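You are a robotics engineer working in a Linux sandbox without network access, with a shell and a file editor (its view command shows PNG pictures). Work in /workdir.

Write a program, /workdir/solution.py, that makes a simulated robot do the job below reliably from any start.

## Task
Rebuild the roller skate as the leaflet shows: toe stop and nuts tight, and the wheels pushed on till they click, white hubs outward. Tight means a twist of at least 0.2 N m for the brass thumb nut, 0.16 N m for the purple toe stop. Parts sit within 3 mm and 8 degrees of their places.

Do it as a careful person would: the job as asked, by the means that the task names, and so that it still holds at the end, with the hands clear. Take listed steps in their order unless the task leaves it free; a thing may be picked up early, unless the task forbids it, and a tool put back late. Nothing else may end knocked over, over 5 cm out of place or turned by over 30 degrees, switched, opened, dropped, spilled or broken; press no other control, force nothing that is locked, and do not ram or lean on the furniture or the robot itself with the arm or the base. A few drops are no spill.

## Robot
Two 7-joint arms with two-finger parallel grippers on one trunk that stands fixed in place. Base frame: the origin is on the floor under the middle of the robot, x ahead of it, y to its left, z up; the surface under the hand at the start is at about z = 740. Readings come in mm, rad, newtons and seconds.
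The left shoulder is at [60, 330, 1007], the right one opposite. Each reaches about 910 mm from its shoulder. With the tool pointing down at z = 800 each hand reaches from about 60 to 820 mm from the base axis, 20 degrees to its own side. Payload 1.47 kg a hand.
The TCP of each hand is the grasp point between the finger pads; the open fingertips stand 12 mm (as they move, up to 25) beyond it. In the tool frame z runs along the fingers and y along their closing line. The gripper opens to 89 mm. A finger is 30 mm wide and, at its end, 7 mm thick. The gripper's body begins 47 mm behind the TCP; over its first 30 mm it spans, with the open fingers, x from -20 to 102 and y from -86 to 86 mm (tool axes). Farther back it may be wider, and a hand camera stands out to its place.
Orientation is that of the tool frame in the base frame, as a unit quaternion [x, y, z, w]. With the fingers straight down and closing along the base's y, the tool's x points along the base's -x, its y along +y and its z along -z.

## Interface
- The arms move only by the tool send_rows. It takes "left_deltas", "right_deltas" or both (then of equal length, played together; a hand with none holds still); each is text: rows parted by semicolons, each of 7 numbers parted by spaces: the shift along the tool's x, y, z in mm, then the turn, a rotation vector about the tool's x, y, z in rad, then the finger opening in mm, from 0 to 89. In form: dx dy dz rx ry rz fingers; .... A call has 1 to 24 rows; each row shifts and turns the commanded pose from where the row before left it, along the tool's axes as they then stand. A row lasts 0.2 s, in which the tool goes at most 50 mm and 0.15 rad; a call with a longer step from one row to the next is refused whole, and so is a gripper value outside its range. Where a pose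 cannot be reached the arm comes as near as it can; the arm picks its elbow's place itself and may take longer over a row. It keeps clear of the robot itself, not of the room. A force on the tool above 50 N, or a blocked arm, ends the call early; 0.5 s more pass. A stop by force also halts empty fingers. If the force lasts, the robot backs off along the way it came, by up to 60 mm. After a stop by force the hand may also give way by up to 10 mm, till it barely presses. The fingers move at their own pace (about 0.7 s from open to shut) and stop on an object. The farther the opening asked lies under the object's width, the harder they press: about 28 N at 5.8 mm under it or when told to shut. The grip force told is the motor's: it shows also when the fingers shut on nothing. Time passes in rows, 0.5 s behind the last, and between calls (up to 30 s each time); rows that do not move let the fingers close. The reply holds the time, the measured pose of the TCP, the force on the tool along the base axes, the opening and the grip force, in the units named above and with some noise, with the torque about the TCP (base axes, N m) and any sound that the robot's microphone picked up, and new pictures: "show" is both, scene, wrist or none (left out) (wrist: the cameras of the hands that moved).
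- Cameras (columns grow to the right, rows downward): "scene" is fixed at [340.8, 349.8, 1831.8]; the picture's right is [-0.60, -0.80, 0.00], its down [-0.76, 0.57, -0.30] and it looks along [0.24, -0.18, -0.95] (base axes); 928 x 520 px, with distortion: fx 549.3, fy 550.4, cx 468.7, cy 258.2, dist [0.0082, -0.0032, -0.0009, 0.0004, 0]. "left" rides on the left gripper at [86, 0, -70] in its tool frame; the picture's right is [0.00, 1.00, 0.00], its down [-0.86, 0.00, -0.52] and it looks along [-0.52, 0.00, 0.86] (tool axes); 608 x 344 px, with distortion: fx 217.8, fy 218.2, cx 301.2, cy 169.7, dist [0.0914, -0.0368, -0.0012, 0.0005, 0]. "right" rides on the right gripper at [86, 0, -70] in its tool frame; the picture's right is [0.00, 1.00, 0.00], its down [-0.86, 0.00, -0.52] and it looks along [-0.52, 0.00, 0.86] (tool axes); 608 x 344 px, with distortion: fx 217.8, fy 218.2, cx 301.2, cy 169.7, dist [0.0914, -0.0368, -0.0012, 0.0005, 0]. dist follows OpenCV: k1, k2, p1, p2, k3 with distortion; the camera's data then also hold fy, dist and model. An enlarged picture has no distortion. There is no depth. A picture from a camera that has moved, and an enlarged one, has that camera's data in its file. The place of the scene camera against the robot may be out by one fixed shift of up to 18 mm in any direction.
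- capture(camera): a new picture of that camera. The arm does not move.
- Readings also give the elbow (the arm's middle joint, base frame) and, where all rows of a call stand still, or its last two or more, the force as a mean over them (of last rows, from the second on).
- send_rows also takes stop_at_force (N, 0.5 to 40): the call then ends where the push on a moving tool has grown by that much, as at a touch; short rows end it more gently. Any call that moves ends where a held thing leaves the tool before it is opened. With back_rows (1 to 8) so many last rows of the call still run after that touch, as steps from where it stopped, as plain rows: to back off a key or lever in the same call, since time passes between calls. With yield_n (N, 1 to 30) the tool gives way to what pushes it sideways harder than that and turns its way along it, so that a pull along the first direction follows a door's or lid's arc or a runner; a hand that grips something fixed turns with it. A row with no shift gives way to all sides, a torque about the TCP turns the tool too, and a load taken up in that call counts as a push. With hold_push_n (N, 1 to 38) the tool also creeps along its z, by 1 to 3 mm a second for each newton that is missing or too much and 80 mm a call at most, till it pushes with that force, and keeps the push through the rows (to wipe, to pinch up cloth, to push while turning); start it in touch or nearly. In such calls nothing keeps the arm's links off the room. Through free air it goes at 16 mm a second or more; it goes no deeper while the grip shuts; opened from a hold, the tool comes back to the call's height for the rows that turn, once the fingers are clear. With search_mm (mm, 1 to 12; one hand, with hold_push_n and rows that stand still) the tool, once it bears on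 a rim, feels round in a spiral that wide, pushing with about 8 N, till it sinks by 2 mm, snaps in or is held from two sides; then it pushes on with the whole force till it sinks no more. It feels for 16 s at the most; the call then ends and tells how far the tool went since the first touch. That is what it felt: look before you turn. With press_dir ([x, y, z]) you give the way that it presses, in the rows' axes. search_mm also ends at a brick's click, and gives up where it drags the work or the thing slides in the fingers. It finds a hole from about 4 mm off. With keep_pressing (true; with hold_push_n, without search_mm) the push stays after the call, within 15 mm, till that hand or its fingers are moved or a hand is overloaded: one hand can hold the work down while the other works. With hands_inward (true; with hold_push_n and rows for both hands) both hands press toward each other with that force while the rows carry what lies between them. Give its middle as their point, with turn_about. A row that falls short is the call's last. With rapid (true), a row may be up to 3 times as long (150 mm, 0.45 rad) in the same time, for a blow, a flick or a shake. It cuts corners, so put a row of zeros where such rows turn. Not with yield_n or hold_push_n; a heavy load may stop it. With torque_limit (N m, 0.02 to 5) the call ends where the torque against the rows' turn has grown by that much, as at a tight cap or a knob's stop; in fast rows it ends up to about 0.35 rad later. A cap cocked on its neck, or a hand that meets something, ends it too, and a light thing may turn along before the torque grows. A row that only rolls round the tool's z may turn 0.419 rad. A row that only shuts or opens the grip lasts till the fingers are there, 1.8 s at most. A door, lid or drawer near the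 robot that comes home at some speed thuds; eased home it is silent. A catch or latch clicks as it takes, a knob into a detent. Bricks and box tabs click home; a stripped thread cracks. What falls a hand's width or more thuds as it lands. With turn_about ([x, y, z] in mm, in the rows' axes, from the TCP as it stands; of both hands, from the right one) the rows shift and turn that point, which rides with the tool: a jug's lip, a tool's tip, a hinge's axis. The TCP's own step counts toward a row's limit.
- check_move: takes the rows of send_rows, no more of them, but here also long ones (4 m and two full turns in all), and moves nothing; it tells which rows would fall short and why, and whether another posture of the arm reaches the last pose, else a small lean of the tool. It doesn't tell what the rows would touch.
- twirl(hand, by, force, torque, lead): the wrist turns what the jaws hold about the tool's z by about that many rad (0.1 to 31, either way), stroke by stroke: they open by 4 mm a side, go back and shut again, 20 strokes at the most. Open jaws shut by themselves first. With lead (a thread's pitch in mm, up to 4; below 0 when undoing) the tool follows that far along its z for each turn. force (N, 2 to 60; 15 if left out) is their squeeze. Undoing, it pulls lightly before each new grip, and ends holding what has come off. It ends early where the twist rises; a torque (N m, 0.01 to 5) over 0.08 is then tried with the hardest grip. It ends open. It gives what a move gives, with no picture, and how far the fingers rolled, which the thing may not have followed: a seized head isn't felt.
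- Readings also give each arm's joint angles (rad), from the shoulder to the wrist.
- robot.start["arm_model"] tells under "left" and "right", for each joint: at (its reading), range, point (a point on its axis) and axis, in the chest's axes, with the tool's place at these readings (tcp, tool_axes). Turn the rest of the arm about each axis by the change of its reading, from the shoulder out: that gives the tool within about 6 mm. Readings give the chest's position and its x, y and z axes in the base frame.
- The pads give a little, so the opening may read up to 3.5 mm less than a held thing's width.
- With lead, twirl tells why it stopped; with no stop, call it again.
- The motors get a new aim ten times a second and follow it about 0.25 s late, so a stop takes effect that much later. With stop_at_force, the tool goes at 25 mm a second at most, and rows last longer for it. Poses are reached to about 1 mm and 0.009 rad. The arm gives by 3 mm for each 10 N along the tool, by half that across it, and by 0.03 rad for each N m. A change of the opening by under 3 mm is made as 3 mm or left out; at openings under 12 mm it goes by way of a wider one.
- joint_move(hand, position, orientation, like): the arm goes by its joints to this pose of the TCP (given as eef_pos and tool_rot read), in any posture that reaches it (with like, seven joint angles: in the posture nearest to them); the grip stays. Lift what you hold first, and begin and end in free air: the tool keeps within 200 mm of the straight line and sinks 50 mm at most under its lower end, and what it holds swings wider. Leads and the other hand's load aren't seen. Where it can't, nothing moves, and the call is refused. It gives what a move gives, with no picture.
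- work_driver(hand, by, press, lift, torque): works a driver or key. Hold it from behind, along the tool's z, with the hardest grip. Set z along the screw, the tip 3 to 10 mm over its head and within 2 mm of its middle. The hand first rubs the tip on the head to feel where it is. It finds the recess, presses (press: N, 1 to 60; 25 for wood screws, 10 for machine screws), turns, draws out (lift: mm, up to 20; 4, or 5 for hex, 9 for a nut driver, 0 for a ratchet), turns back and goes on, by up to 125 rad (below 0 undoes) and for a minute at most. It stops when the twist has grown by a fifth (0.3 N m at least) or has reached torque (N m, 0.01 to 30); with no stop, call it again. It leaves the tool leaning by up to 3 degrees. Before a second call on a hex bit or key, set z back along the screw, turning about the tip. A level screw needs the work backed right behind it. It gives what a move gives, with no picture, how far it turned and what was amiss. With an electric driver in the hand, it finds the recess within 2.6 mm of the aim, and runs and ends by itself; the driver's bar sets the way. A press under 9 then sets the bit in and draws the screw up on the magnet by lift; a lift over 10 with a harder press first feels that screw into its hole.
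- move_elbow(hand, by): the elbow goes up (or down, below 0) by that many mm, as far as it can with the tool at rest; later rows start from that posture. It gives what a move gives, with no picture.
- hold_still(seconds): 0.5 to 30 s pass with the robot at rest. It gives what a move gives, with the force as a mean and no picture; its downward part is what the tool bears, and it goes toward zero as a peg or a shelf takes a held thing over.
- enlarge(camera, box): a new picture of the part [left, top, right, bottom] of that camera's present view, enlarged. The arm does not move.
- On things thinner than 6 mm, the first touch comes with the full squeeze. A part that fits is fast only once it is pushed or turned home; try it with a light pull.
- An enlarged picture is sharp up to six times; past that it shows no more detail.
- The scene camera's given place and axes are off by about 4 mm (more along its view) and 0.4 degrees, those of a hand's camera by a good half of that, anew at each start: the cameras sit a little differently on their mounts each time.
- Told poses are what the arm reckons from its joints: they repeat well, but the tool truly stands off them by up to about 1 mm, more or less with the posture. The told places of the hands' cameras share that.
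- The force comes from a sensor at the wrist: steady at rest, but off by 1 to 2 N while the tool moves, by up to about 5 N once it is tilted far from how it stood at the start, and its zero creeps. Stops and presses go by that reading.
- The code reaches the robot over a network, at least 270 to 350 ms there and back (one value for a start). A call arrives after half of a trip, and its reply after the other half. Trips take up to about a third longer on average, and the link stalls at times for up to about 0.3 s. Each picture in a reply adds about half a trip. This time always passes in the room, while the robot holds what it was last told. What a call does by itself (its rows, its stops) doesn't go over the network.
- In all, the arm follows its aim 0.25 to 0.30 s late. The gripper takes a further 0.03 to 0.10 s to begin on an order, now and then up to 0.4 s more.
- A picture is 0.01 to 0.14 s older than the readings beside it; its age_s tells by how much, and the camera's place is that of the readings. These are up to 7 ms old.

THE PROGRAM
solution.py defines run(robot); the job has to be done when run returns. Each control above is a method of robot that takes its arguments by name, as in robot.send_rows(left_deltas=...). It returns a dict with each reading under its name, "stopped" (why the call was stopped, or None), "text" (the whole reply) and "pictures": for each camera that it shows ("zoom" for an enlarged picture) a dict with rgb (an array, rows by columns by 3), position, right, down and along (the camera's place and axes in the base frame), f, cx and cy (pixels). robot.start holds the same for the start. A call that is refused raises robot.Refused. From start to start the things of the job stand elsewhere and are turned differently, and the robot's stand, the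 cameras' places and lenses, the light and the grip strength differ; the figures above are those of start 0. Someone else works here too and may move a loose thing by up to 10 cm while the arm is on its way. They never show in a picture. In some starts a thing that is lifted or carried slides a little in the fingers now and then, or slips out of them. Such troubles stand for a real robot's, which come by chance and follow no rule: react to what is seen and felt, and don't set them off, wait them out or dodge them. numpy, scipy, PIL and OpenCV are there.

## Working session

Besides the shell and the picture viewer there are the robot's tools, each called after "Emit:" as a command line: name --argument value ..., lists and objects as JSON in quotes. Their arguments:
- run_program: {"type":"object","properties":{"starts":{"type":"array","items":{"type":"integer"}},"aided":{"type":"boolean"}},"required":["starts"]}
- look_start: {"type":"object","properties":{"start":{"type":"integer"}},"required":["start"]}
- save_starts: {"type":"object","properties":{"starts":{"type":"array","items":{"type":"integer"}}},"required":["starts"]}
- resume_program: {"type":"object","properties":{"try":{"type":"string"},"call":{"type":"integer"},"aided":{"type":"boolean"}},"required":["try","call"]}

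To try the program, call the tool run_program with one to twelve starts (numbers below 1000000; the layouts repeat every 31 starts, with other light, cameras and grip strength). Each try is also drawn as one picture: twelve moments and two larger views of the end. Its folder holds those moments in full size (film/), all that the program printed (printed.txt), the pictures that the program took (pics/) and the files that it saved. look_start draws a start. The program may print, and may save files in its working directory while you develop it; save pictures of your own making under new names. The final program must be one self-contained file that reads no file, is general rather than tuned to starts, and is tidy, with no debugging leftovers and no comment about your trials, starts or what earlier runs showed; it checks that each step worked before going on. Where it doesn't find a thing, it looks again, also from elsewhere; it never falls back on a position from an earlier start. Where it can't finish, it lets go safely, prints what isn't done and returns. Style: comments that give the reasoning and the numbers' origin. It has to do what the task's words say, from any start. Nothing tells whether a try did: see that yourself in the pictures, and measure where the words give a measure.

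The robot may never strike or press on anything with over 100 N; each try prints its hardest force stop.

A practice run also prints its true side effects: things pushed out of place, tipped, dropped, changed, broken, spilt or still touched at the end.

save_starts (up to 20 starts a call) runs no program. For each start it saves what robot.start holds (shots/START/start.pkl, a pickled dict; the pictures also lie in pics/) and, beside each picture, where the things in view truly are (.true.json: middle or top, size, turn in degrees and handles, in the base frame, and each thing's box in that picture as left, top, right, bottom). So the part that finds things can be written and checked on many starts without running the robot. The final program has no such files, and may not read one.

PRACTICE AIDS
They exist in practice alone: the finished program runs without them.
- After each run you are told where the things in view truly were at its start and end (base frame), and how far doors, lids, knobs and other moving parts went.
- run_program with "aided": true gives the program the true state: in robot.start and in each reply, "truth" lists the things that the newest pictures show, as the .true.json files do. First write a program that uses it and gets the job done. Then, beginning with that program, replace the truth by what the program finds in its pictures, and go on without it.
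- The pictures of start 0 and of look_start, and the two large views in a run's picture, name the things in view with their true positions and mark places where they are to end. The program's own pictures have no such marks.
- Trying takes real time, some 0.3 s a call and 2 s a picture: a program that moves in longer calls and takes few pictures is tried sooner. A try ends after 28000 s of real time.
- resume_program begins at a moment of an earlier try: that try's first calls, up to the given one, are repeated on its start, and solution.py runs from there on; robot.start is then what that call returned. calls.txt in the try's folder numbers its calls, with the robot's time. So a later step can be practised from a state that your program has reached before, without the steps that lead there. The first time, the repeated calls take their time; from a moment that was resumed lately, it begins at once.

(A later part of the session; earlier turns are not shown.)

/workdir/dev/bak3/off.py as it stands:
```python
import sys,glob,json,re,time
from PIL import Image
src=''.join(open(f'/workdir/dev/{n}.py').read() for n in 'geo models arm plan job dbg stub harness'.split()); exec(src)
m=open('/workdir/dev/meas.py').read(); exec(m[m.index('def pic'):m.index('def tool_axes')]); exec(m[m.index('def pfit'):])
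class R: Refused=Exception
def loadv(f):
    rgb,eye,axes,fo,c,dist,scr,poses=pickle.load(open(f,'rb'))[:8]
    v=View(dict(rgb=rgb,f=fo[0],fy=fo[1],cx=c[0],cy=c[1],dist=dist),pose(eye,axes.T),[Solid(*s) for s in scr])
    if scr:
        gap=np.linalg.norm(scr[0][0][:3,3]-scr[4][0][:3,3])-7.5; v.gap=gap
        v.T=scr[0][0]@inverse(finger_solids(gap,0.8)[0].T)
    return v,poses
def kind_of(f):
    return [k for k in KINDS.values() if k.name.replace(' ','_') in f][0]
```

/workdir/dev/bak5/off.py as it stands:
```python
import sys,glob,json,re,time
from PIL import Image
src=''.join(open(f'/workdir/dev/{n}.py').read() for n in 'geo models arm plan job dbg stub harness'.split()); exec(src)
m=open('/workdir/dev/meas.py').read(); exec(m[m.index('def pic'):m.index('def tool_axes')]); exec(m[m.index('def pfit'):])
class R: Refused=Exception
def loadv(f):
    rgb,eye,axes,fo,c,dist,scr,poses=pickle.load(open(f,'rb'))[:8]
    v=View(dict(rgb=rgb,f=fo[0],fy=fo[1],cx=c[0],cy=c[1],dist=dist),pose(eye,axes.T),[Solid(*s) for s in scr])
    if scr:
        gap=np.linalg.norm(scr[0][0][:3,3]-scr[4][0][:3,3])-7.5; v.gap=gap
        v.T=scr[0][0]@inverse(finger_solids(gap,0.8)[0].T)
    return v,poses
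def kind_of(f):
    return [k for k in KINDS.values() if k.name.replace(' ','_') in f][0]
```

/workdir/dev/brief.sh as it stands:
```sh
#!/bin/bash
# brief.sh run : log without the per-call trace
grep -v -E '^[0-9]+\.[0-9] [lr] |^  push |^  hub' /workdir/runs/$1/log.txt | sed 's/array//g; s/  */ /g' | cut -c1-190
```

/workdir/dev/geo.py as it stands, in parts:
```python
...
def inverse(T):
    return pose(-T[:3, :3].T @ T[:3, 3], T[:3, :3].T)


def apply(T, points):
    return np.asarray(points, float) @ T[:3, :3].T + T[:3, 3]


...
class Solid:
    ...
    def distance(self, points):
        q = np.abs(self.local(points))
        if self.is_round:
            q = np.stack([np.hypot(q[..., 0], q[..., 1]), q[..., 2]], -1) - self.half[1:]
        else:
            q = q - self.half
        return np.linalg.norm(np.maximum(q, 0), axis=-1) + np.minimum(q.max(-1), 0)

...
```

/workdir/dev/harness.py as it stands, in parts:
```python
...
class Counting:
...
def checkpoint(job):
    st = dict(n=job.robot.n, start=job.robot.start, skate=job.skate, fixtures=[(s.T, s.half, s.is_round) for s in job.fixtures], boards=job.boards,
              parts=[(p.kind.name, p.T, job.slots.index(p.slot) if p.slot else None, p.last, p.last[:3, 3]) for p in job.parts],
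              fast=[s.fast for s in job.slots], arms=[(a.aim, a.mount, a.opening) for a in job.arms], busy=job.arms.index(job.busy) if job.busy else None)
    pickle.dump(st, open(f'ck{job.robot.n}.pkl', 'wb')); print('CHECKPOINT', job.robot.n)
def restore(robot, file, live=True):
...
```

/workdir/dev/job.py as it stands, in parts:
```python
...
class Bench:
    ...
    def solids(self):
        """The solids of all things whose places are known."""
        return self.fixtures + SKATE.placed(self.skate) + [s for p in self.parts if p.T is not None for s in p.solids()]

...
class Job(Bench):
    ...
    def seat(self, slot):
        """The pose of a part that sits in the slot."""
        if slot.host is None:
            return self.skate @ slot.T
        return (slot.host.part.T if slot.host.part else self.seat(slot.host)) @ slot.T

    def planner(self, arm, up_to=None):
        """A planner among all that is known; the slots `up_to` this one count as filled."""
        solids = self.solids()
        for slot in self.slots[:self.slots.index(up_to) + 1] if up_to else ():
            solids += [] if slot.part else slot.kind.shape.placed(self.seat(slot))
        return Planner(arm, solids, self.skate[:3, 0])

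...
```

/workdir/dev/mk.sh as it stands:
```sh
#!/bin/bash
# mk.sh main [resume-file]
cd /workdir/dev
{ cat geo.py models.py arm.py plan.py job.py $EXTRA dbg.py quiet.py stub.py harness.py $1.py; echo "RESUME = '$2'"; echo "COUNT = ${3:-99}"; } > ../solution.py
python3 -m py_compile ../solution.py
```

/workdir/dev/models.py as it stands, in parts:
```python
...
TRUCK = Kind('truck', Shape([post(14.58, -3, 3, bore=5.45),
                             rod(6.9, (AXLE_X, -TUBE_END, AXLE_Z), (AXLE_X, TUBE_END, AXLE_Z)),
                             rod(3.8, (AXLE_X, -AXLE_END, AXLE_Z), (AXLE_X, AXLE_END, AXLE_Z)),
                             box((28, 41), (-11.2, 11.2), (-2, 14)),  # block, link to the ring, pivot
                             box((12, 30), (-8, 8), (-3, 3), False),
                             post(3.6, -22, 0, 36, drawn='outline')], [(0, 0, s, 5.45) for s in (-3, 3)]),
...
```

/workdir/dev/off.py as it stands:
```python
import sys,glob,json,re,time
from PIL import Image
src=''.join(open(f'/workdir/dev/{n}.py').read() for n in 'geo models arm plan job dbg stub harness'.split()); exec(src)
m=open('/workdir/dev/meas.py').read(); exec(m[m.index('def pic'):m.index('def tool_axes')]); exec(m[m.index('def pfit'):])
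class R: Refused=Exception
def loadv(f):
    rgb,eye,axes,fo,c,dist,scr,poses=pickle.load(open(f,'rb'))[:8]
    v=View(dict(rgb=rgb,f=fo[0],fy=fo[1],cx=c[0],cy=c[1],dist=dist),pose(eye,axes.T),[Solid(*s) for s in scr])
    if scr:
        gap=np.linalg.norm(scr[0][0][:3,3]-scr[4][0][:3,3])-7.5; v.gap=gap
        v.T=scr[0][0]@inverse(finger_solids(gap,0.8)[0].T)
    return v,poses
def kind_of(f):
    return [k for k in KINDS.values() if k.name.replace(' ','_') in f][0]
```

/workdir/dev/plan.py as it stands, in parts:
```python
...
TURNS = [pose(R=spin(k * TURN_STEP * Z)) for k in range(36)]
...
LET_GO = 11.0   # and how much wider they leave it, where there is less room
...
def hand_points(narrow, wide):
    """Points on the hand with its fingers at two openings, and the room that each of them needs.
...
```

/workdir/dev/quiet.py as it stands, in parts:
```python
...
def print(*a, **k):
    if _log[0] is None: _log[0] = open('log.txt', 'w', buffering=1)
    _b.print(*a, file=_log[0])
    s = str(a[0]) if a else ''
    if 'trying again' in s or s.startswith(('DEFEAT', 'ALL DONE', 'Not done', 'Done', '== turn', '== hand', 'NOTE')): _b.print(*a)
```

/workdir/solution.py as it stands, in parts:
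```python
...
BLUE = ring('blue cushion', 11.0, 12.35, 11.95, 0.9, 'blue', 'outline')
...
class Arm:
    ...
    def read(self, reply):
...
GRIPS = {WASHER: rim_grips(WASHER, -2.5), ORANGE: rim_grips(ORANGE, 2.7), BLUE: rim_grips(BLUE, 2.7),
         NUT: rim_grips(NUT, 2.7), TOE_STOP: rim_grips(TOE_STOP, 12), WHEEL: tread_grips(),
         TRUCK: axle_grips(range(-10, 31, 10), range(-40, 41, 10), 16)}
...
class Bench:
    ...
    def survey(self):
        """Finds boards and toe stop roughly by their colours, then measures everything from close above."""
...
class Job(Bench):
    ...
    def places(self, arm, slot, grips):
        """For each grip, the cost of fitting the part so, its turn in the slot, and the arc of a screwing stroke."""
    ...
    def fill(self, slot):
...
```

Emit:
run_program --starts '[20,21,22,23,24]'

```text
start 20: the program ran to its end; ended at 1003 s after 406 calls; force stops 0; side effects: none; picture: runs/051_start20/film.png
truly, at the start (base frame, mm): steel washer middle [668.0, 262.0, 760.0], turned -92.0 degrees; orange cushion middle [670.0, 317.0, 756.0], turned -92.0 degrees; blue cushion middle [671.0, 372.0, 755.0], turned -92.0 degrees; steel washer middle [673.0, 427.0, 760.0], turned -92.0 degrees; skate truck middle [569.0, 443.0, 773.0], turned -2.0 degrees; steel washer middle [740.0, -88.0, 760.0], turned -84.0 degrees; orange cushion middle [746.0, -143.0, 756.0], turned -84.0 degrees; blue cushion middle [751.0, -197.0, 755.0], turned -84.0 degrees; steel washer middle [756.0, -252.0, 760.0], turned -84.0 degrees; skate truck middle [654.0, -275.0, 773.0], turned 6.0 degrees; pink wheel middle [563.0, 262.0, 780.0], turned -69.0 degrees; pink wheel middle [565.0, 330.0, 780.0], turned -69.0 degrees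; brass thumb nut middle [675.0, 485.0, 755.0], turned -92.0 degrees; pink wheel middle [636.0, -95.0, 780.0], turned -107.0 degrees; pink wheel middle [642.0, -163.0, 780.0], turned -107.0 degrees; brass thumb nut middle [762.0, -310.0, 755.0], turned -84.0 degrees
truly, at the end (base frame, mm): steel washer middle [760.0, 110.0, 912.0], turned -58.0 degrees; orange cushion middle [676.0, 110.0, 921.0], turned -99.0 degrees; blue cushion middle [760.0, 109.0, 938.0], turned -80.0 degrees; steel washer middle [673.0, 427.0, 761.0], turned -92.0 degrees; skate truck middle [773.0, 111.0, 926.0], turned 0.0 degrees; steel washer middle [740.0, -88.0, 760.0], turned -84.0 degrees; orange cushion middle [761.0, 110.0, 921.0], turned -111.0 degrees; blue cushion middle [624.0, 444.0, 755.0], turned -103.0 degrees; steel washer middle [677.0, 110.0, 912.0], turned -9.0 degrees; skate truck middle [663.0, 109.0, 926.0], turned 180.0 degrees; pink wheel middle [563.0, 262.0, 780.0], turned -52.0 degrees; pink wheel middle [565.0, 330.0, 780.0], turned -57.0 degrees; brass thumb nut middle [675.0, 485.0, 755.0], turned -92.0 degrees; pink wheel middle [636.0, -95.0, 780.0], turned -106.0 degrees; pink wheel middle [642.0, -163.0, 780.0], turned -73.0 degrees; brass thumb nut middle [762.0, -310.0, 755.0], turned -84.0 degrees
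front blue cushion: the blue cushion slipped out of the fingers; trying again
front blue cushion: the blue cushion slipped out of the fingers; trying again
Giving up: the front blue cushion could not be fitted.
Not done: front blue cushion not fitted; upper rear steel washer not fitted; upper front steel washer not fitted; rear brass thumb nut not fitted; front brass thumb nut not fitted; rear left wheel not fitted; rear right wheel not fitted; front right wheel not fitted; front left wheel not fitted.

start 21: the program ran to its end; ended at 1571 s after 802 calls; force stops 0; side effects: none; picture: runs/051_start21/film.png
truly, at the start (base frame, mm): steel washer middle [716.0, 274.0, 760.0], turned -74.0 degrees; orange cushion middle [701.0, 327.0, 756.0], turned -74.0 degrees; blue cushion middle [685.0, 380.0, 755.0], turned -74.0 degrees; steel washer middle [670.0, 433.0, 760.0], turned -74.0 degrees; skate truck middle [566.0, 416.0, 773.0], turned 16.0 degrees; steel washer middle [659.0, -138.0, 760.0], turned -89.0 degrees; orange cushion middle [661.0, -193.0, 756.0], turned -89.0 degrees; blue cushion middle [662.0, -248.0, 755.0], turned -89.0 degrees; steel washer middle [664.0, -303.0, 760.0], turned -89.0 degrees; skate truck middle [560.0, -319.0, 773.0], turned 1.0 degrees; pink wheel middle [616.0, 242.0, 780.0], turned -51.0 degrees; pink wheel middle [597.0, 307.0, 780.0], turned -51.0 degrees; brass thumb nut middle [654.0, 488.0, 755.0], turned -74.0 degrees; pink wheel middle [554.0, -138.0, 780.0], turned -111.0 degrees; pink wheel middle [556.0, -206.0, 780.0], turned -111.0 degrees; brass thumb nut middle [665.0, -361.0, 755.0], turned -89.0 degrees
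truly, at the end (base frame, mm): steel washer middle [759.0, 110.0, 912.0], turned -39.0 degrees; orange cushion middle [760.0, 110.0, 921.0], turned -137.0 degrees; blue cushion middle [760.0, 110.0, 938.0], turned -20.0 degrees; steel washer middle [759.0, 110.0, 946.0], turned -31.0 degrees; skate truck middle [773.0, 111.0, 926.0], turned -1.0 degrees; steel washer middle [677.0, 110.0, 946.0], turned -32.0 degrees; orange cushion middle [676.0, 110.0, 921.0], turned 1.0 degrees; blue cushion middle [676.0, 109.0, 938.0], turned -21.0 degrees; steel washer middle [676.0, 110.0, 912.0], turned 6.0 degrees; skate truck middle [663.0, 109.0, 926.0], turned -179.0 degrees; pink wheel middle [784.0, 162.0, 942.0], turned 179.0 degrees; pink wheel middle [651.0, 161.0, 942.0], turned -179.0 degrees; brass thumb nut middle [760.0, 110.0, 954.0], turned -21.0 degrees; pink wheel middle [653.0, 58.0, 942.0], turned 1.0 degrees; pink wheel middle [783.0, 59.0, 942.0], turned -1.0 degrees; brass thumb nut middle [676.0, 110.0, 954.0], turned -5.0 degrees
rear brass thumb nut: the fingers closed to 0.0 mm on the brass thumb nut; trying again
Done: the skate is rebuilt.

start 22: the program ran to its end; ended at 1559 s after 729 calls; force stops 0; side effects: none; picture: runs/051_start22/film.png
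truly, at the start (base frame, mm): steel washer middle [667.0, 305.0, 760.0], turned -83.0 degrees; orange cushion middle [660.0, 359.0, 756.0], turned -83.0 degrees; blue cushion middle [654.0, 414.0, 755.0], turned -83.0 degrees; steel washer middle [648.0, 469.0, 760.0], turned -83.0 degrees; skate truck middle [543.0, 470.0, 773.0], turned 7.0 degrees; steel washer middle [660.0, -67.0, 760.0], turned -69.0 degrees; orange cushion middle [680.0, -119.0, 756.0], turned -69.0 degrees; blue cushion middle [700.0, -170.0, 755.0], turned -69.0 degrees; steel washer middle [720.0, -221.0, 760.0], turned -69.0 degrees; skate truck middle [627.0, -271.0, 773.0], turned 21.0 degrees; pink wheel middle [563.0, 290.0, 780.0], turned -44.0 degrees; pink wheel middle [555.0, 357.0, 780.0], turned -44.0 degrees; brass thumb nut middle [641.0, 526.0, 755.0], turned -83.0 degrees; pink wheel middle [561.0, -102.0, 780.0], turned -92.0 degrees; pink wheel middle [586.0, -166.0, 780.0], turned -92.0 degrees; brass thumb nut middle [740.0, -275.0, 755.0], turned -69.0 degrees
truly, at the end (base frame, mm): steel washer middle [760.0, 110.0, 912.0], turned -54.0 degrees; orange cushion middle [760.0, 110.0, 921.0], turned -53.0 degrees; blue cushion middle [761.0, 111.0, 938.0], turned -36.0 degrees; steel washer middle [760.0, 110.0, 946.0], turned -47.0 degrees; skate truck middle [773.0, 111.0, 926.0], turned 0.0 degrees; steel washer middle [676.0, 110.0, 946.0], turned -93.0 degrees; orange cushion middle [676.0, 110.0, 921.0], turned 7.0 degrees; blue cushion middle [676.0, 110.0, 938.0], turned -11.0 degrees; steel washer middle [676.0, 110.0, 912.0], turned 20.0 degrees; skate truck middle [663.0, 110.0, 926.0], turned -178.0 degrees; pink wheel middle [650.0, 161.0, 942.0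], turned -178.0 degrees; pink wheel middle [784.0, 162.0, 942.0], turned -180.0 degrees; brass thumb nut middle [760.0, 110.0, 954.0], turned 2.0 degrees; pink wheel middle [654.0, 58.0, 942.0], turned 2.0 degrees; pink wheel middle [784.0, 59.0, 942.0], turned 0.0 degrees; brass thumb nut middle [676.0, 110.0, 954.0], turned 33.0 degrees
Done: the skate is rebuilt.

start 23: the program ran to its end; ended at 984 s after 389 calls; force stops 0; side effects: none; picture: runs/051_start23/film.png
truly, at the start (base frame, mm): steel washer middle [725.0, 267.0, 760.0], turned -86.0 degrees; orange cushion middle [721.0, 322.0, 756.0], turned -86.0 degrees; blue cushion middle [717.0, 376.0, 755.0], turned -86.0 degrees; steel washer middle [713.0, 431.0, 760.0], turned -86.0 degrees; skate truck middle [609.0, 437.0, 773.0], turned 4.0 degrees; steel washer middle [718.0, -113.0, 760.0], turned -80.0 degrees; orange cushion middle [727.0, -168.0, 756.0], turned -80.0 degrees; blue cushion middle [736.0, -222.0, 755.0], turned -80.0 degrees; steel washer middle [746.0, -276.0, 760.0], turned -80.0 degrees; skate truck middle [645.0, -306.0, 773.0], turned 10.0 degrees; pink wheel middle [621.0, 256.0, 780.0], turned -63.0 degrees; pink wheel middle [616.0, 324.0, 780.0], turned -63.0 degrees; brass thumb nut middle [709.0, 489.0, 755.0], turned -86.0 degrees; pink wheel middle [614.0, -128.0, 780.0], turned -103.0 degrees; pink wheel middle [625.0, -195.0, 780.0], turned -103.0 degrees; brass thumb nut middle [756.0, -333.0, 755.0], turned -80.0 degrees
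truly, at the end (base frame, mm): steel washer middle [759.0, 111.0, 912.0], turned -53.0 degrees; orange cushion middle [759.0, 111.0, 921.0], turned -161.0 degrees; blue cushion middle [664.0, 443.0, 755.0], turned -110.0 degrees; steel washer middle [714.0, 431.0, 761.0], turned -86.0 degrees; skate truck middle [773.0, 111.0, 926.0], turned -1.0 degrees; steel washer middle [718.0, -113.0, 760.0], turned -80.0 degrees; orange cushion middle [675.0, 110.0, 921.0], turned 2.0 degrees; blue cushion middle [518.0, 110.0, 745.0], turned -63.0 degrees; steel washer middle [676.0, 111.0, 912.0], turned -91.0 degrees; skate truck middle [662.0, 110.0, 926.0], turned -180.0 degrees; pink wheel middle [621.0, 256.0, 780.0], turned 4.0 degrees; pink wheel middle [616.0, 324.0, 780.0], turned 4.0 degrees; brass thumb nut middle [710.0, 489.0, 755.0], turned -86.0 degrees; pink wheel middle [614.0, -128.0, 780.0], turned -58.0 degrees; pink wheel middle [625.0, -195.0, 780.0], turned -32.0 degrees; brass thumb nut middle [756.0, -333.0, 755.0], turned -80.0 degrees
Giving up: the rear blue cushion could not be fitted.
Not done: rear blue cushion not fitted; front blue cushion not fitted; upper rear steel washer not fitted; upper front steel washer not fitted; rear brass thumb nut not fitted; front brass thumb nut not fitted; rear left wheel not fitted; rear right wheel not fitted; front right wheel not fitted; front left wheel not fitted.

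start 24: the program ran to its end; ended at 1598 s after 765 calls; force stops 0; side effects: none; picture: runs/051_start24/film.png
truly, at the start (base frame, mm): steel washer middle [723.0, 259.0, 760.0], turned -93.0 degrees; orange cushion middle [726.0, 314.0, 756.0], turned -93.0 degrees; blue cushion middle [728.0, 369.0, 755.0], turned -93.0 degrees; steel washer middle [731.0, 423.0, 760.0], turned -93.0 degrees; skate truck middle [628.0, 441.0, 773.0], turned -3.0 degrees; steel washer middle [772.0, -99.0, 760.0], turned -110.0 degrees; orange cushion middle [753.0, -151.0, 756.0], turned -110.0 degrees; blue cushion middle [734.0, -202.0, 755.0], turned -110.0 degrees; steel washer middle [715.0, -254.0, 760.0], turned -110.0 degrees; skate truck middle [613.0, -230.0, 773.0], turned -20.0 degrees; pink wheel middle [618.0, 261.0, 780.0], turned -70.0 degrees; pink wheel middle [621.0, 328.0, 780.0], turned -70.0 degrees; brass thumb nut middle [734.0, 481.0, 755.0], turned -93.0 degrees; pink wheel middle [674.0, -60.0, 780.0], turned -133.0 degrees; pink wheel middle [651.0, -124.0, 780.0], turned -133.0 degrees; brass thumb nut middle [695.0, -308.0, 755.0], turned -110.0 degrees
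truly, at the end (base frame, mm): steel washer middle [760.0, 110.0, 912.0], turned -56.0 degrees; orange cushion middle [761.0, 111.0, 921.0], turned -57.0 degrees; blue cushion middle [760.0, 111.0, 938.0], turned -37.0 degrees; steel washer middle [760.0, 111.0, 946.0], turned -27.0 degrees; skate truck middle [663.0, 109.0, 926.0], turned 180.0 degrees; steel washer middle [676.0, 110.0, 946.0], turned -129.0 degrees; orange cushion middle [675.0, 111.0, 921.0], turned -107.0 degrees; blue cushion middle [676.0, 109.0, 938.0], turned -164.0 degrees; steel washer middle [676.0, 109.0, 912.0], turned -20.0 degrees; skate truck middle [773.0, 110.0, 926.0], turned 0.0 degrees; pink wheel middle [653.0, 161.0, 942.0], turned 180.0 degrees; pink wheel middle [784.0, 162.0, 942.0], turned -180.0 degrees; brass thumb nut middle [760.0, 110.0, 954.0], turned 21.0 degrees; pink wheel middle [785.0, 59.0, 942.0], turned 0.0 degrees; pink wheel middle [652.0, 58.0, 942.0], turned 0.0 degrees; brass thumb nut middle [676.0, 110.0, 954.0], turned -26.0 degrees
front brass thumb nut: the brass thumb nut slipped out of the fingers; trying again
Done: the skate is rebuilt.
```

```bash
cd /workdir; for d in runs/051_*; do echo $d; cat $d/printed.txt; ls $d/pics | tail -3; done
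```

```text
runs/051_start20
front blue cushion: the blue cushion slipped out of the fingers; trying again
front blue cushion: the blue cushion slipped out of the fingers; trying again
Giving up: the front blue cushion could not be fitted.
Not done: front blue cushion not fitted; upper rear steel washer not fitted; upper front steel washer not fitted; rear brass thumb nut not fitted; front brass thumb nut not fitted; rear left wheel not fitted; rear right wheel not fitted; front right wheel not fitted; front left wheel not fitted.
452_zoom.png
455_zoom.json
455_zoom.png
runs/051_start21
rear brass thumb nut: the fingers closed to 0.0 mm on the brass thumb nut; trying again
Done: the skate is rebuilt.
861_zoom.png
865_zoom.json
865_zoom.png
runs/051_start22
Done: the skate is rebuilt.
783_zoom.png
787_zoom.json
787_zoom.png
runs/051_start23
Giving up: the rear blue cushion could not be fitted.
Not done: rear blue cushion not fitted; front blue cushion not fitted; upper rear steel washer not fitted; upper front steel washer not fitted; rear brass thumb nut not fitted; front brass thumb nut not fitted; rear left wheel not fitted; rear right wheel not fitted; front right wheel not fitted; front left wheel not fitted.
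429_zoom.png
432_zoom.json
432_zoom.png
runs/051_start24
front brass thumb nut: the brass thumb nut slipped out of the fingers; trying again
Done: the skate is rebuilt.
821_zoom.png
825_zoom.json
825_zoom.png
```

```bash
cd /workdir/runs/051_start23; ls pics | grep png | tr '\n' ' '; sed -n 170,260p calls.txt | awk '{printf "%s:%s:%s ", $1,$2,$4}'
```

```text
000_left.png 000_right.png 000_scene.png 004_scene.png 005_left.png 006_right.png 008_zoom.png 011_zoom.png 015_left.png 016_zoom.png 017_zoom.png 020_zoom.png 025_zoom.png 029_zoom.png 030_zoom.png 033_zoom.png 039_zoom.png 044_zoom.png 134_zoom.png 139_zoom.png 143_zoom.png 149_zoom.png 155_zoom.png 159_zoom.png 168_zoom.png 173_zoom.png 178_zoom.png 187_zoom.png 192_zoom.png 197_zoom.png 204_zoom.png 209_zoom.png 214_zoom.png 223_zoom.png 229_zoom.png 234_zoom.png 244_zoom.png 249_zoom.png 261_zoom.png 262_zoom.png 264_zoom.png 267_zoom.png 277_zoom.png 278_zoom.png 280_zoom.png 284_zoom.png 293_zoom.png 294_zoom.png 296_zoom.png 300_zoom.png 309_zoom.png 310_zoom.png 312_zoom.png 316_zoom.png 326_zoom.png 327_zoom.png 329_zoom.png 333_zoom.png 343_zoom.png 344_zoom.png 346_zoom.png 350_zoom.png 359_zoom.png 360_zoom.png 362_zoom.png 366_zoom.png 376_zoom.png 377_zoom.png 379_zoom.png 383_zoom.png 392_zoom.png 393_zoom.png 395_zoom.png 399_zoom.png 408_zoom.png 409_zoom.png 411_zoom.png 414_zoom.png 426_zoom.png 427_zoom.png 429_zoom.png 432_zoom.png 170:401.7:joint_move 171:405.1:joint_move 172:407.4:send_rows 173:407.7:enlarge 174:411.4:send_rows 175:412.9:send_rows 176:418.4:send_rows 177:418.8:enlarge 178:422.4:send_rows 179:426.7:send_rows 180:427.8:send_rows 181:428.9:send_rows 182:430.0:send_rows 183:431.3:send_rows 184:432.6:send_rows 185:434.1:send_rows 186:434.4:enlarge 187:437.7:send_rows 188:440.3:joint_move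 189:443.2:joint_move 190:445.5:send_rows 191:445.8:enlarge 192:449.4:send_rows 193:450.7:send_rows 194:456.5:send_rows 195:459.6:send_rows 196:459.9:enlarge 197:463.2:send_rows 198:467.5:send_rows 199:468.6:send_rows 200:469.6:send_rows 201:470.8:send_rows 202:472.0:send_rows 203:473.3:send_rows 204:474.8:send_rows 205:475.1:enlarge 206:489.7:send_rows 207:493.4:joint_move 208:495.7:send_rows 209:496.1:enlarge 210:500.1:send_rows 211:501.4:send_rows 212:507.8:send_rows 213:509.5:send_rows 214:511.8:send_rows 215:513.1:send_rows 216:515.6:send_rows 217:518.6:joint_move 218:521.5:joint_move 219:523.9:send_rows 220:524.2:enlarge 221:524.7:enlarge 222:528.3:send_rows 223:528.6:enlarge 224:541.0:joint_move 225:544.1:send_rows 226:544.5:enlarge 227:548.4:send_rows 228:549.9:send_rows 229:554.8:send_rows 230:557.1:send_rows 231:558.4:send_rows 232:560.9:send_rows 233:563.9:joint_move 234:565.4:send_rows 235:565.7:enlarge 236:566.3:enlarge 237:569.8:send_rows 238:570.1:enlarge 239:580.0:joint_move 240:582.3:send_rows 241:582.7:enlarge 242:586.6:send_rows 243:588.1:send_rows 244:594.0:send_rows 245:596.2:send_rows 246:597.5:send_rows 247:600.2:send_rows 248:602.9:joint_move 249:604.4:send_rows 250:604.7:enlarge 251:605.2:enlarge 252:608.8:send_rows 253:609.1:enlarge 254:620.5:joint_move 255:622.8:send_rows 256:623.1:enlarge 257:627.1:send_rows 258:628.6:send_rows 259:633.5:send_rows 260:635.8:send_rows 
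```

View /workdir/runs/051_start23/film.png

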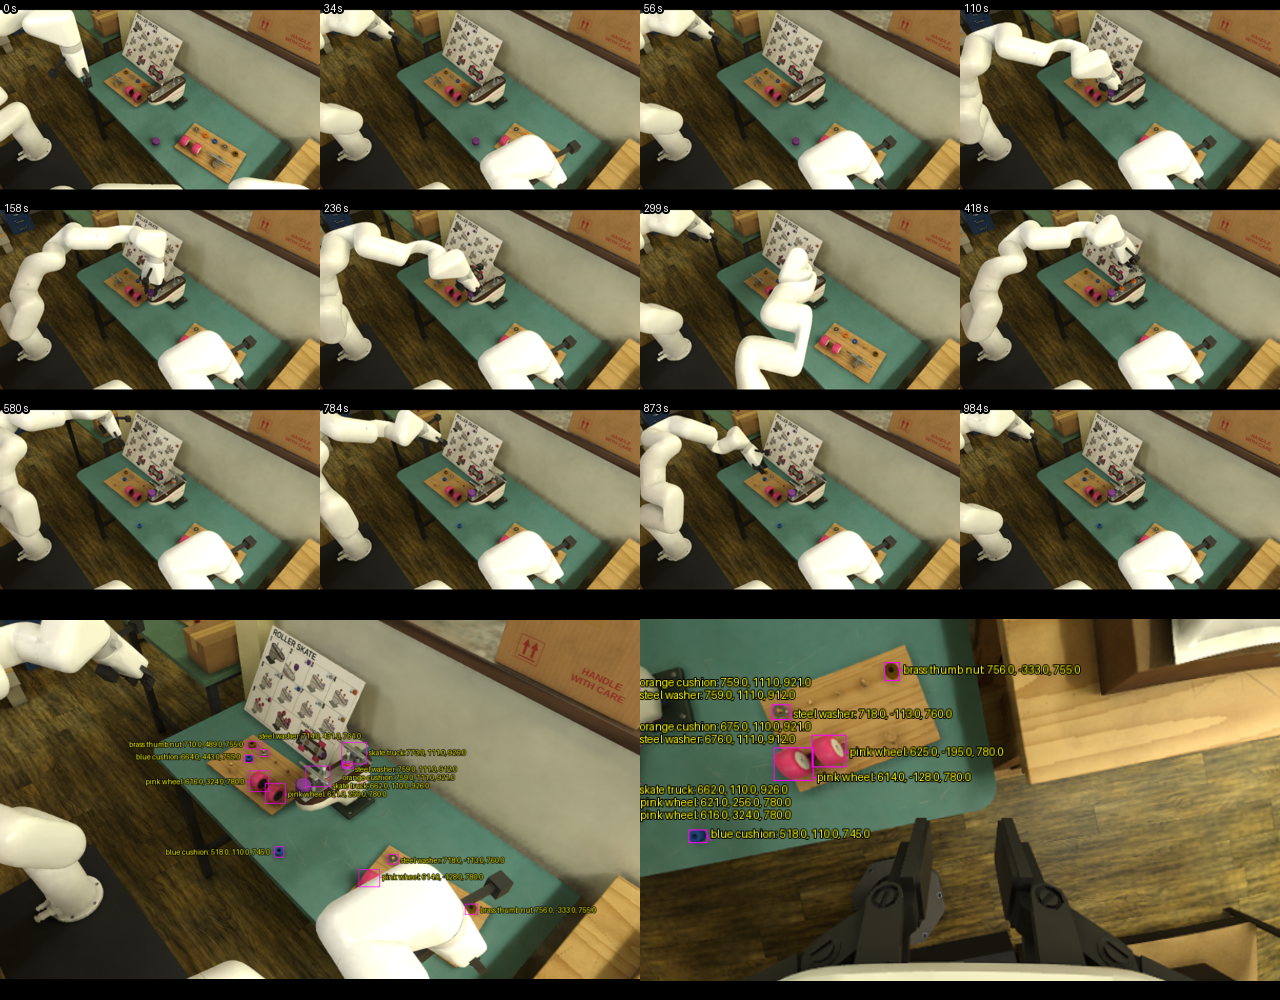

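```bash
cd /workdir/dev; cp ../solution.py /workdir/dev/final_v1.py; cat > e21.py <<'EOF'

def run(robot):
    job = Job(Counting(robot, robot.start, 0))
    try:
        job.survey()
        for slot in job.slots[:9]:
            checkpoint(job)
            if slot.kind is BLUE:
                cost = [min(map(first, job.places(a, slot, GRIPS[BLUE]))) for a in job.arms]
                print('NOTE places', slot.name, cost)
                if min(cost) == np.inf:
                    break
            job.fill(slot)
    except (Defeat, robot.Refused) as why:
        print('DEFEAT', why)
EOF
./mk.sh e21 ""; python3 - <<'EOF'
import glob,re
for f in sorted(glob.glob('/workdir/runs/04[0-9]_*/log.txt')):
    L=open(f).read().splitlines(); cur=''; out=[]
    for l in L:
        if l.startswith('== '):
            cur=l
            m=re.match(r'== (\w+) blue cushion: (\w)\w+ cost (\S+)',l)
            if m: out.append(f'{m[1]}:{m[3]}')
        if l.startswith('  seated') and 'truck' in cur: out.append(re.sub(r'\s+',' ',l[13:]))
    print(f.split('/')[-2],*out)
EOF
```

```text
040_start10
041_start10
042_start11  [-0.95 0.73 0.99] [-0.17 -0.65 -0.87] [-0.35 -0.04 0.18] [-0.21 -0.28 -0.03] rear:2.48 front:2.40
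043_start13  [ 0.04 -0.29 0.06] [-0.11 0.59 -0.48]  [-0.21 0.34 -0.38] [-0.34 -0.47 -0.73] rear:2.29 front:2.16
043_start48  [-0.99 0.35 -0.23] [ 0.12 -0.14 -0.36]  [ 0.82 -0.02 0.14] [-0.55 -0.07 0.07] rear:2.05 front:1.97
043_start49 [-0.26 0.79 0.82] [-0.03 -0.69 -1.69]  [0.19 0.56 0.48] [0.01 0.57 0.21] rear:2.47 front:2.31
045_start48
046_start48
047_start32  [-1.01 -0.02 0.63] [0.23 0.13 0.06]  [ 0.59 -0.03 0.08] [-0.63 0.25 -0.55] rear:2.16 front:1.77
047_start35  [-1.39 0.68 0.22] [ 0.81 0.57 -0.87]  [ 0.14 -0.49 0.16] [-0.2 0.11 -0.1 ] rear:2.32 front:2.17
047_start38  [0.38 0.24 0.23] [ 0.03 0.07 -0.28]  [0.42 0.98 0.83] [-0.37 0.29 0.09] rear:2.10 front:5.13
047_start40  [-0.66 1.26 0.06] [-0.59 0.42 -0.12]  [-0.36 -0.38 -0.11] [-0.33 -0.25 0.44] rear:2.09 rear:3.19 front:1.96
047_start43  [ 0.21 0.12 -0.51] [-0.13 1.58 0.28]  [ 0.31 -0.28 0.27] [-0.08 -0.82 -0.18] rear:1.91 front:2.64
047_start50 [-1.31 0.72 0.92] [ 0.58 -0.33 0.01]  [0.16 0.04 0.24] [-0.57 -0.34 -0.38] rear:2.13 front:2.24
048_start43
049_start33  [-1.37 1.08 -0.86] [-0.27 0.69 -2.11]  [0.89 0.11 0.45] [-0.02 -0.42 0.06] rear:2.01 front:2.02
049_start34  [-1.55 -0.36 -0.15] [-0.33 0.19 1.16]  [ 1.14 -0.25 0.38] [-0.09 0.03 -0.28] rear:2.27 front:2.08
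049_start36  [-0.9 0.05 0.87] [-0.41 0.01 -0.17] [0.96 0.1 0.08] [-0.26 0.05 0.14] rear:2.54 front:2.35
049_start37  [-0.79 0.01 0.43] [ 0.02 -0.88 0.92]  [-0.12 0.05 -0.13] [-0.22 0.24 -0.32] rear:2.05 front:1.86
049_start39  [ 0.14 -0.53 0.28] [ 0.01 0.51 -0.43]  [0.21 0.05 0.29] [-0.22 -0.52 0.92] rear:2.21 front:2.27
049_start49  [-1.12 0.31 0.71] [ 0.18 0.52 -1.11]  [0.36 0.45 0.11] [-0.43 0.39 -1.34] rear:2.26 front:2.09
```

Emit:
run_program --starts '[23,20]'

```text
start 23: the program ran to its end; ended at 549 s after 248 calls; force stops 0; side effects: none; picture: runs/052_start23/film.png
truly, at the start (base frame, mm): steel washer middle [725.0, 267.0, 760.0], turned -86.0 degrees; orange cushion middle [721.0, 322.0, 756.0], turned -86.0 degrees; blue cushion middle [717.0, 376.0, 755.0], turned -86.0 degrees; steel washer middle [713.0, 431.0, 760.0], turned -86.0 degrees; skate truck middle [609.0, 437.0, 773.0], turned 4.0 degrees; steel washer middle [718.0, -113.0, 760.0], turned -80.0 degrees; orange cushion middle [727.0, -168.0, 756.0], turned -80.0 degrees; blue cushion middle [736.0, -222.0, 755.0], turned -80.0 degrees; steel washer middle [746.0, -276.0, 760.0], turned -80.0 degrees; skate truck middle [645.0, -306.0, 773.0], turned 10.0 degrees; pink wheel middle [621.0, 256.0, 780.0], turned -63.0 degrees; pink wheel middle [616.0, 324.0, 780.0], turned -63.0 degrees; brass thumb nut middle [709.0, 489.0, 755.0], turned -86.0 degrees; pink wheel middle [614.0, -128.0, 780.0], turned -103.0 degrees; pink wheel middle [625.0, -195.0, 780.0], turned -103.0 degrees; brass thumb nut middle [756.0, -333.0, 755.0], turned -80.0 degrees
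truly, at the end (base frame, mm): steel washer middle [760.0, 110.0, 912.0], turned -53.0 degrees; orange cushion middle [760.0, 111.0, 921.0], turned -163.0 degrees; blue cushion middle [760.0, 110.0, 938.0], turned -34.0 degrees; steel washer middle [713.0, 431.0, 761.0], turned -86.0 degrees; skate truck middle [772.0, 110.0, 926.0], turned -1.0 degrees; steel washer middle [676.0, 110.0, 912.0], turned -29.0 degrees; orange cushion middle [676.0, 109.0, 921.0], turned 0.0 degrees; blue cushion middle [675.0, 110.0, 938.0], turned -20.0 degrees; steel washer middle [746.0, -276.0, 761.0], turned -80.0 degrees; skate truck middle [663.0, 109.0, 926.0], turned 180.0 degrees; pink wheel middle [621.0, 256.0, 780.0], turned -83.0 degrees; pink wheel middle [616.0, 324.0, 780.0], turned -97.0 degrees; brass thumb nut middle [709.0, 489.0, 755.0], turned -86.0 degrees; pink wheel middle [614.0, -128.0, 780.0], turned -107.0 degrees; pink wheel middle [625.0, -195.0, 780.0], turned -91.0 degrees; brass thumb nut middle [756.0, -333.0, 755.0], turned -80.0 degrees
NOTE places rear blue cushion [np.float64(1.7381431861031986), np.float64(2.2529978054360384)]
NOTE places front blue cushion [np.float64(0.8095292462751609), np.float64(1.1284621064525968)]

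start 20: the program ran to its end; ended at 507 s after 228 calls; force stops 0; side effects: none; picture: runs/052_start20/film.png
truly, at the start (base frame, mm): steel washer middle [668.0, 262.0, 760.0], turned -92.0 degrees; orange cushion middle [670.0, 317.0, 756.0], turned -92.0 degrees; blue cushion middle [671.0, 372.0, 755.0], turned -92.0 degrees; steel washer middle [673.0, 427.0, 760.0], turned -92.0 degrees; skate truck middle [569.0, 443.0, 773.0], turned -2.0 degrees; steel washer middle [740.0, -88.0, 760.0], turned -84.0 degrees; orange cushion middle [746.0, -143.0, 756.0], turned -84.0 degrees; blue cushion middle [751.0, -197.0, 755.0], turned -84.0 degrees; steel washer middle [756.0, -252.0, 760.0], turned -84.0 degrees; skate truck middle [654.0, -275.0, 773.0], turned 6.0 degrees; pink wheel middle [563.0, 262.0, 780.0], turned -69.0 degrees; pink wheel middle [565.0, 330.0, 780.0], turned -69.0 degrees; brass thumb nut middle [675.0, 485.0, 755.0], turned -92.0 degrees; pink wheel middle [636.0, -95.0, 780.0], turned -107.0 degrees; pink wheel middle [642.0, -163.0, 780.0], turned -107.0 degrees; brass thumb nut middle [762.0, -310.0, 755.0], turned -84.0 degrees
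truly, at the end (base frame, mm): steel washer middle [760.0, 111.0, 912.0], turned -58.0 degrees; orange cushion middle [676.0, 111.0, 921.0], turned -99.0 degrees; blue cushion middle [759.0, 110.0, 938.0], turned -95.0 degrees; steel washer middle [673.0, 427.0, 761.0], turned -92.0 degrees; skate truck middle [772.0, 110.0, 926.0], turned -1.0 degrees; steel washer middle [740.0, -88.0, 760.0], turned -84.0 degrees; orange cushion middle [760.0, 110.0, 921.0], turned -111.0 degrees; blue cushion middle [751.0, -197.0, 755.0], turned -84.0 degrees; steel washer middle [676.0, 111.0, 912.0], turned 0.0 degrees; skate truck middle [663.0, 110.0, 926.0], turned -180.0 degrees; pink wheel middle [563.0, 262.0, 780.0], turned -58.0 degrees; pink wheel middle [565.0, 330.0, 780.0], turned -71.0 degrees; brass thumb nut middle [675.0, 485.0, 755.0], turned -92.0 degrees; pink wheel middle [636.0, -95.0, 780.0], turned -119.0 degrees; pink wheel middle [642.0, -163.0, 780.0], turned -98.0 degrees; brass thumb nut middle [762.0, -310.0, 755.0], turned -84.0 degrees
NOTE places rear blue cushion [np.float64(1.0384179051481939), np.float64(1.9820883477553277)]
NOTE places front blue cushion [inf, inf]
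```

```bash
cd /workdir/dev; for r in 052_start20 052_start23; do ./brief.sh $r | sed -n '/== rear truck/,$p'; done; cat > t49.py <<'EOF'
exec(open('/workdir/dev/off.py').read())
f=sorted(glob.glob('/workdir/runs/052_start20/ck*.pkl'),key=lambda f:int(f.split('ck')[-1][:-4]))[-1]
job=restore(R(),f,live=False)
for s in job.slots:
    if s.part and s.kind is TRUCK:
        D=inverse(job.seat(s))@s.part.T; print(s.name,D[:3,3].round(2),deg(D))
slot=[s for s in job.slots if not s.part][0]; seat=job.seat(slot)
pl=job.planner(job.arms[0],slot)
for g in GRIPS[BLUE][3:5]:
  for k in range(0,36,3):
    T=seat@TURNS[k]@g.T; loc,needs=hand_points(g.width+6,g.width+LET_GO); pts=apply(T,loc)
    r=sorted(((s.distance(pts)/needs).min(),j) for j,s in enumerate(pl.solids))[0]
    print(k,round(r[0],2),pl.solids[r[1]].half,pl.solids[r[1]].T[:3,3].round(1))
EOF
python3 t49.py
```

```text
== rear truck: left cost 2.40 from [553.69 446.44 777.7 ] z [ 0.33 -0.18 -0.93] -> [ 0.34 -0.17 -0.93] arc 0
 pick truck 0.69 (([555.96, 445.51, 777.23]), ([ 2.27, -0.94, -0.48]), ([ 0. , -0. , -0.02]))
 held 0.67 [ 0.21 -1.08 -0.4 ] [ 0.01 0. -0.01] slid 0.68 [ 0.33 -0.91 -0.85] [ 0.17 -0.1 0.06]
 host 0.8 [ 1.43 -1.4 0.01] pin 0.41 [-0.28 -0.01 0. ]
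 pressed 0.02 [-0.56 0.15 0. ]
 seated 0.64 [-0.66 0.91 0.9 ] [ 0.71 0.24 -0.3 ]
CHECKPOINT 193
== front truck: right cost 4.08 from [ 641.85 -277.29 778.02] z [ 0.05 -0.5 -0.87] -> [-0. 0.5 -0.87] arc 0
 pick truck 0.82 (([ 641.13, -277.29, 778.37]), ([-0.73, 0. , 0.35]), ([-0. , -0. , 0.08]))
 held 0.63 [-0.06 -0.14 0. ] [ 0.02 -0.01 -0.07] slid 0.64 [-0.02 -0.09 -0.01] [ 0.65 -0.22 -0.12]
 host 0.65 [ 0.71 -3.9 1.66] pin 0.28 [-0.31 0.05 -0. ]
 pressed -0.34 [ 0.36 0.03 -0.42]
 seated 0.64 [-0.47 0.01 1.83] [ 0.03 0.73 -0.02]
CHECKPOINT 212
NOTE places rear blue cushion [np.float64(1.0384179051481939), np.float64(1.9820883477553277)]
== rear blue cushion: left cost 2.21 from [669.05 375.7 756. ] z [ 0.64 -0.02 -0.77] -> [ 0.63 0.11 -0.77] arc 0
 pick blue cushion 0.7 (([670.01, 375.07, 756.2 ]), ([ 0.95, -0.63, 0.2 ]), ([ 0., 0., -0.]))
 held 0.62 [ 1.64 -0.41 0.15] [0.05 0.11 0. ] slid 0.8 [ 1.37 -0.36 -2.07] [ 1.39 0.69 -0.02]
 host 0.82 [-0.56 -0.35 1.03] pin 0.69 [-0. -0.04 0. ]
 pressed 12.29 [ 1.02 -1.48 11.93]
 felt -1.15 [ 0.69 -0.88 -1.15]
 seated 0.65 [-0.26 -0.03 0.92] [-0.44 -0.68 -0. ]
CHECKPOINT 228
NOTE places front blue cushion [inf, inf]
== rear truck: left cost 2.31 from [595.23 435.77 778.06] z [ 0.35 -0.15 -0.93] -> [ 0.34 -0.17 -0.93] arc 0
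 pick truck 0.68 (([595.59, 436.4 , 778.24]), ([0.36, 0.63, 0.17]), ([ 0. , 0. , -0.26]))
 held 0.66 [ 0.3 -1.18 -0.39] [ 0.01 0.02 -0.05] slid 0.67 [ 0.38 -1.01 -0.79] [0.43 0.7 0.08]
 host 0.8 [ 0.93 -0.29 0.87] pin 0.32 [-0.15 -0.05 0. ]
 pressed -0.82 [ 0.12 0.01 -0.98]
 seated 0.66 [-1. 0.52 0.49] [ 0.48 0.38 -0.4 ]
CHECKPOINT 196
== front truck: right cost 3.47 from [ 633.34 -309.34 777.98] z [-0.1 -0.36 -0.93] -> [ 0.16 0.34 -0.93] arc 0
 pick truck 0.77 (([ 633.4 , -309.09, 777.81]), ([ 0.06, 0.25, -0.17]), ([-0. , -0. , 0.06]))
 held 0.72 [ 0.21 0.05 -0.06] [-0.05 -0.02 -0.14] slid 0.72 [ 0.07 0.08 -0.62] [-0.43 -0.02 -0.15]
 host 0.76 [0.97 0.61 0.66] pin 0.33 [-0.13 -0.08 -0. ]
 pressed 0.55 [-0.01 1.31 0.18]
 seated 0.7 [-0.34 0.6 0.13] [-0.19 0.02 -0.07]
CHECKPOINT 214
NOTE places rear blue cushion [np.float64(1.7381431861031986), np.float64(2.2529978054360384)]
== rear blue cushion: left cost 2.87 from [716.88 376.5 756.36] z [ 0.36 -0.53 -0.77] -> [ 0.64 -0. -0.77] arc 0
 pick blue cushion 0.65 (([717.06, 376.84, 756.43]), ([0.18, 0.34, 0.07]), ([0., 0., 0.]))
 held 0.75 [ 1.36 -0.12 0.16] [-0.03 0.16 0. ] slid 0.78 [ 1.29 -0.13 -0.28] [-0.22 0.91 0.01]
 host 0.85 [0.01 0.22 1.28] pin 0.77 [0. 0.02 0. ]
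 pressed 7.96 [ 0.69 -0.97 6.72]
 felt -0.76 [ 0.15 -0.44 -0.76]
 seated 0.7 [-0.23 0.39 -0.16] [-0.05 -0.35 -0. ]
CHECKPOINT 230
NOTE places front blue cushion [np.float64(0.8095292462751609), np.float64(1.1284621064525968)]
== front blue cushion: right cost 2.26 from [ 737.03 -222.38 756.27] z [ 0.41 -0.49 -0.77] -> [ 0.63 0.11 -0.77] arc 0
 pick blue cushion 0.67 (([ 736.93, -221.87, 756.87]), ([-0.11, 0.51, 0.6 ]), ([ 0., 0., -0.]))
 held 0.73 [ 0.18 -0.5 -0.02] [-0.03 0.09 0. ] slid 0.74 [-0.05 -0.51 -1.34] [-0.23 1.76 0. ]
 host 0.82 [1.42 0.35 1.23] pin 0.61 [0. 0.03 0. ]
 pressed -0.28 [-1.22 -0.8 -0.38]
 seated 0.65 [-0.47 -0.43 0.41] [-0.14 1.94 -0. ]
rear truck [ 0.49 -0.5   0.91] [ 0.69  0.22 -0.35]
front truck [-1.16  3.92  3.49] [ 0.03  0.73 -0.42]
0 -1.92 [ 6.9  6.9 35.5] [653.  109.3 944.1]
3 -6.58 [ 6.9  6.9 35.5] [653.  109.3 944.1]
6 -6.51 [ 6.9  6.9 35.5] [653.  109.3 944.1]
9 -6.57 [ 6.9  6.9 35.5] [653.  109.3 944.1]
12 -5.83 [ 6.9  6.9 35.5] [653.  109.3 944.1]
15 -5.47 [ 6.9  6.9 35.5] [653.  109.3 944.1]
18 -0.53 [14.58 14.58  3.  ] [677.2 109.3 932.4]
21 -5.41 [ 6.9  6.9 35.5] [653.  109.3 944.1]
24 -5.99 [ 6.9  6.9 35.5] [653.  109.3 944.1]
27 -6.65 [ 6.9  6.9 35.5] [653.  109.3 944.1]
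30 -6.49 [ 6.9  6.9 35.5] [653.  109.3 944.1]
33 -6.64 [ 6.9  6.9 35.5] [653.  109.3 944.1]
0 -0.59 [14.58 14.58  3.  ] [677.2 109.3 932.4]
3 -5.6 [ 6.9  6.9 35.5] [653.  109.3 944.1]
6 -6.45 [ 6.9  6.9 35.5] [653.  109.3 944.1]
9 -6.71 [ 6.9  6.9 35.5] [653.  109.3 944.1]
12 -6.14 [ 6.9  6.9 35.5] [653.  109.3 944.1]
15 -6.47 [ 6.9  6.9 35.5] [653.  109.3 944.1]
18 -0.57 [14.58 14.58  3.  ] [677.2 109.3 932.4]
21 -6.15 [ 6.9  6.9 35.5] [653.  109.3 944.1]
24 -6.18 [ 6.9  6.9 35.5] [653.  109.3 944.1]
27 -6.65 [ 6.9  6.9 35.5] [653.  109.3 944.1]
30 -6.72 [ 6.9  6.9 35.5] [653.  109.3 944.1]
33 -5.39 [ 6.9  6.9 35.5] [653.  109.3 944.1]
```

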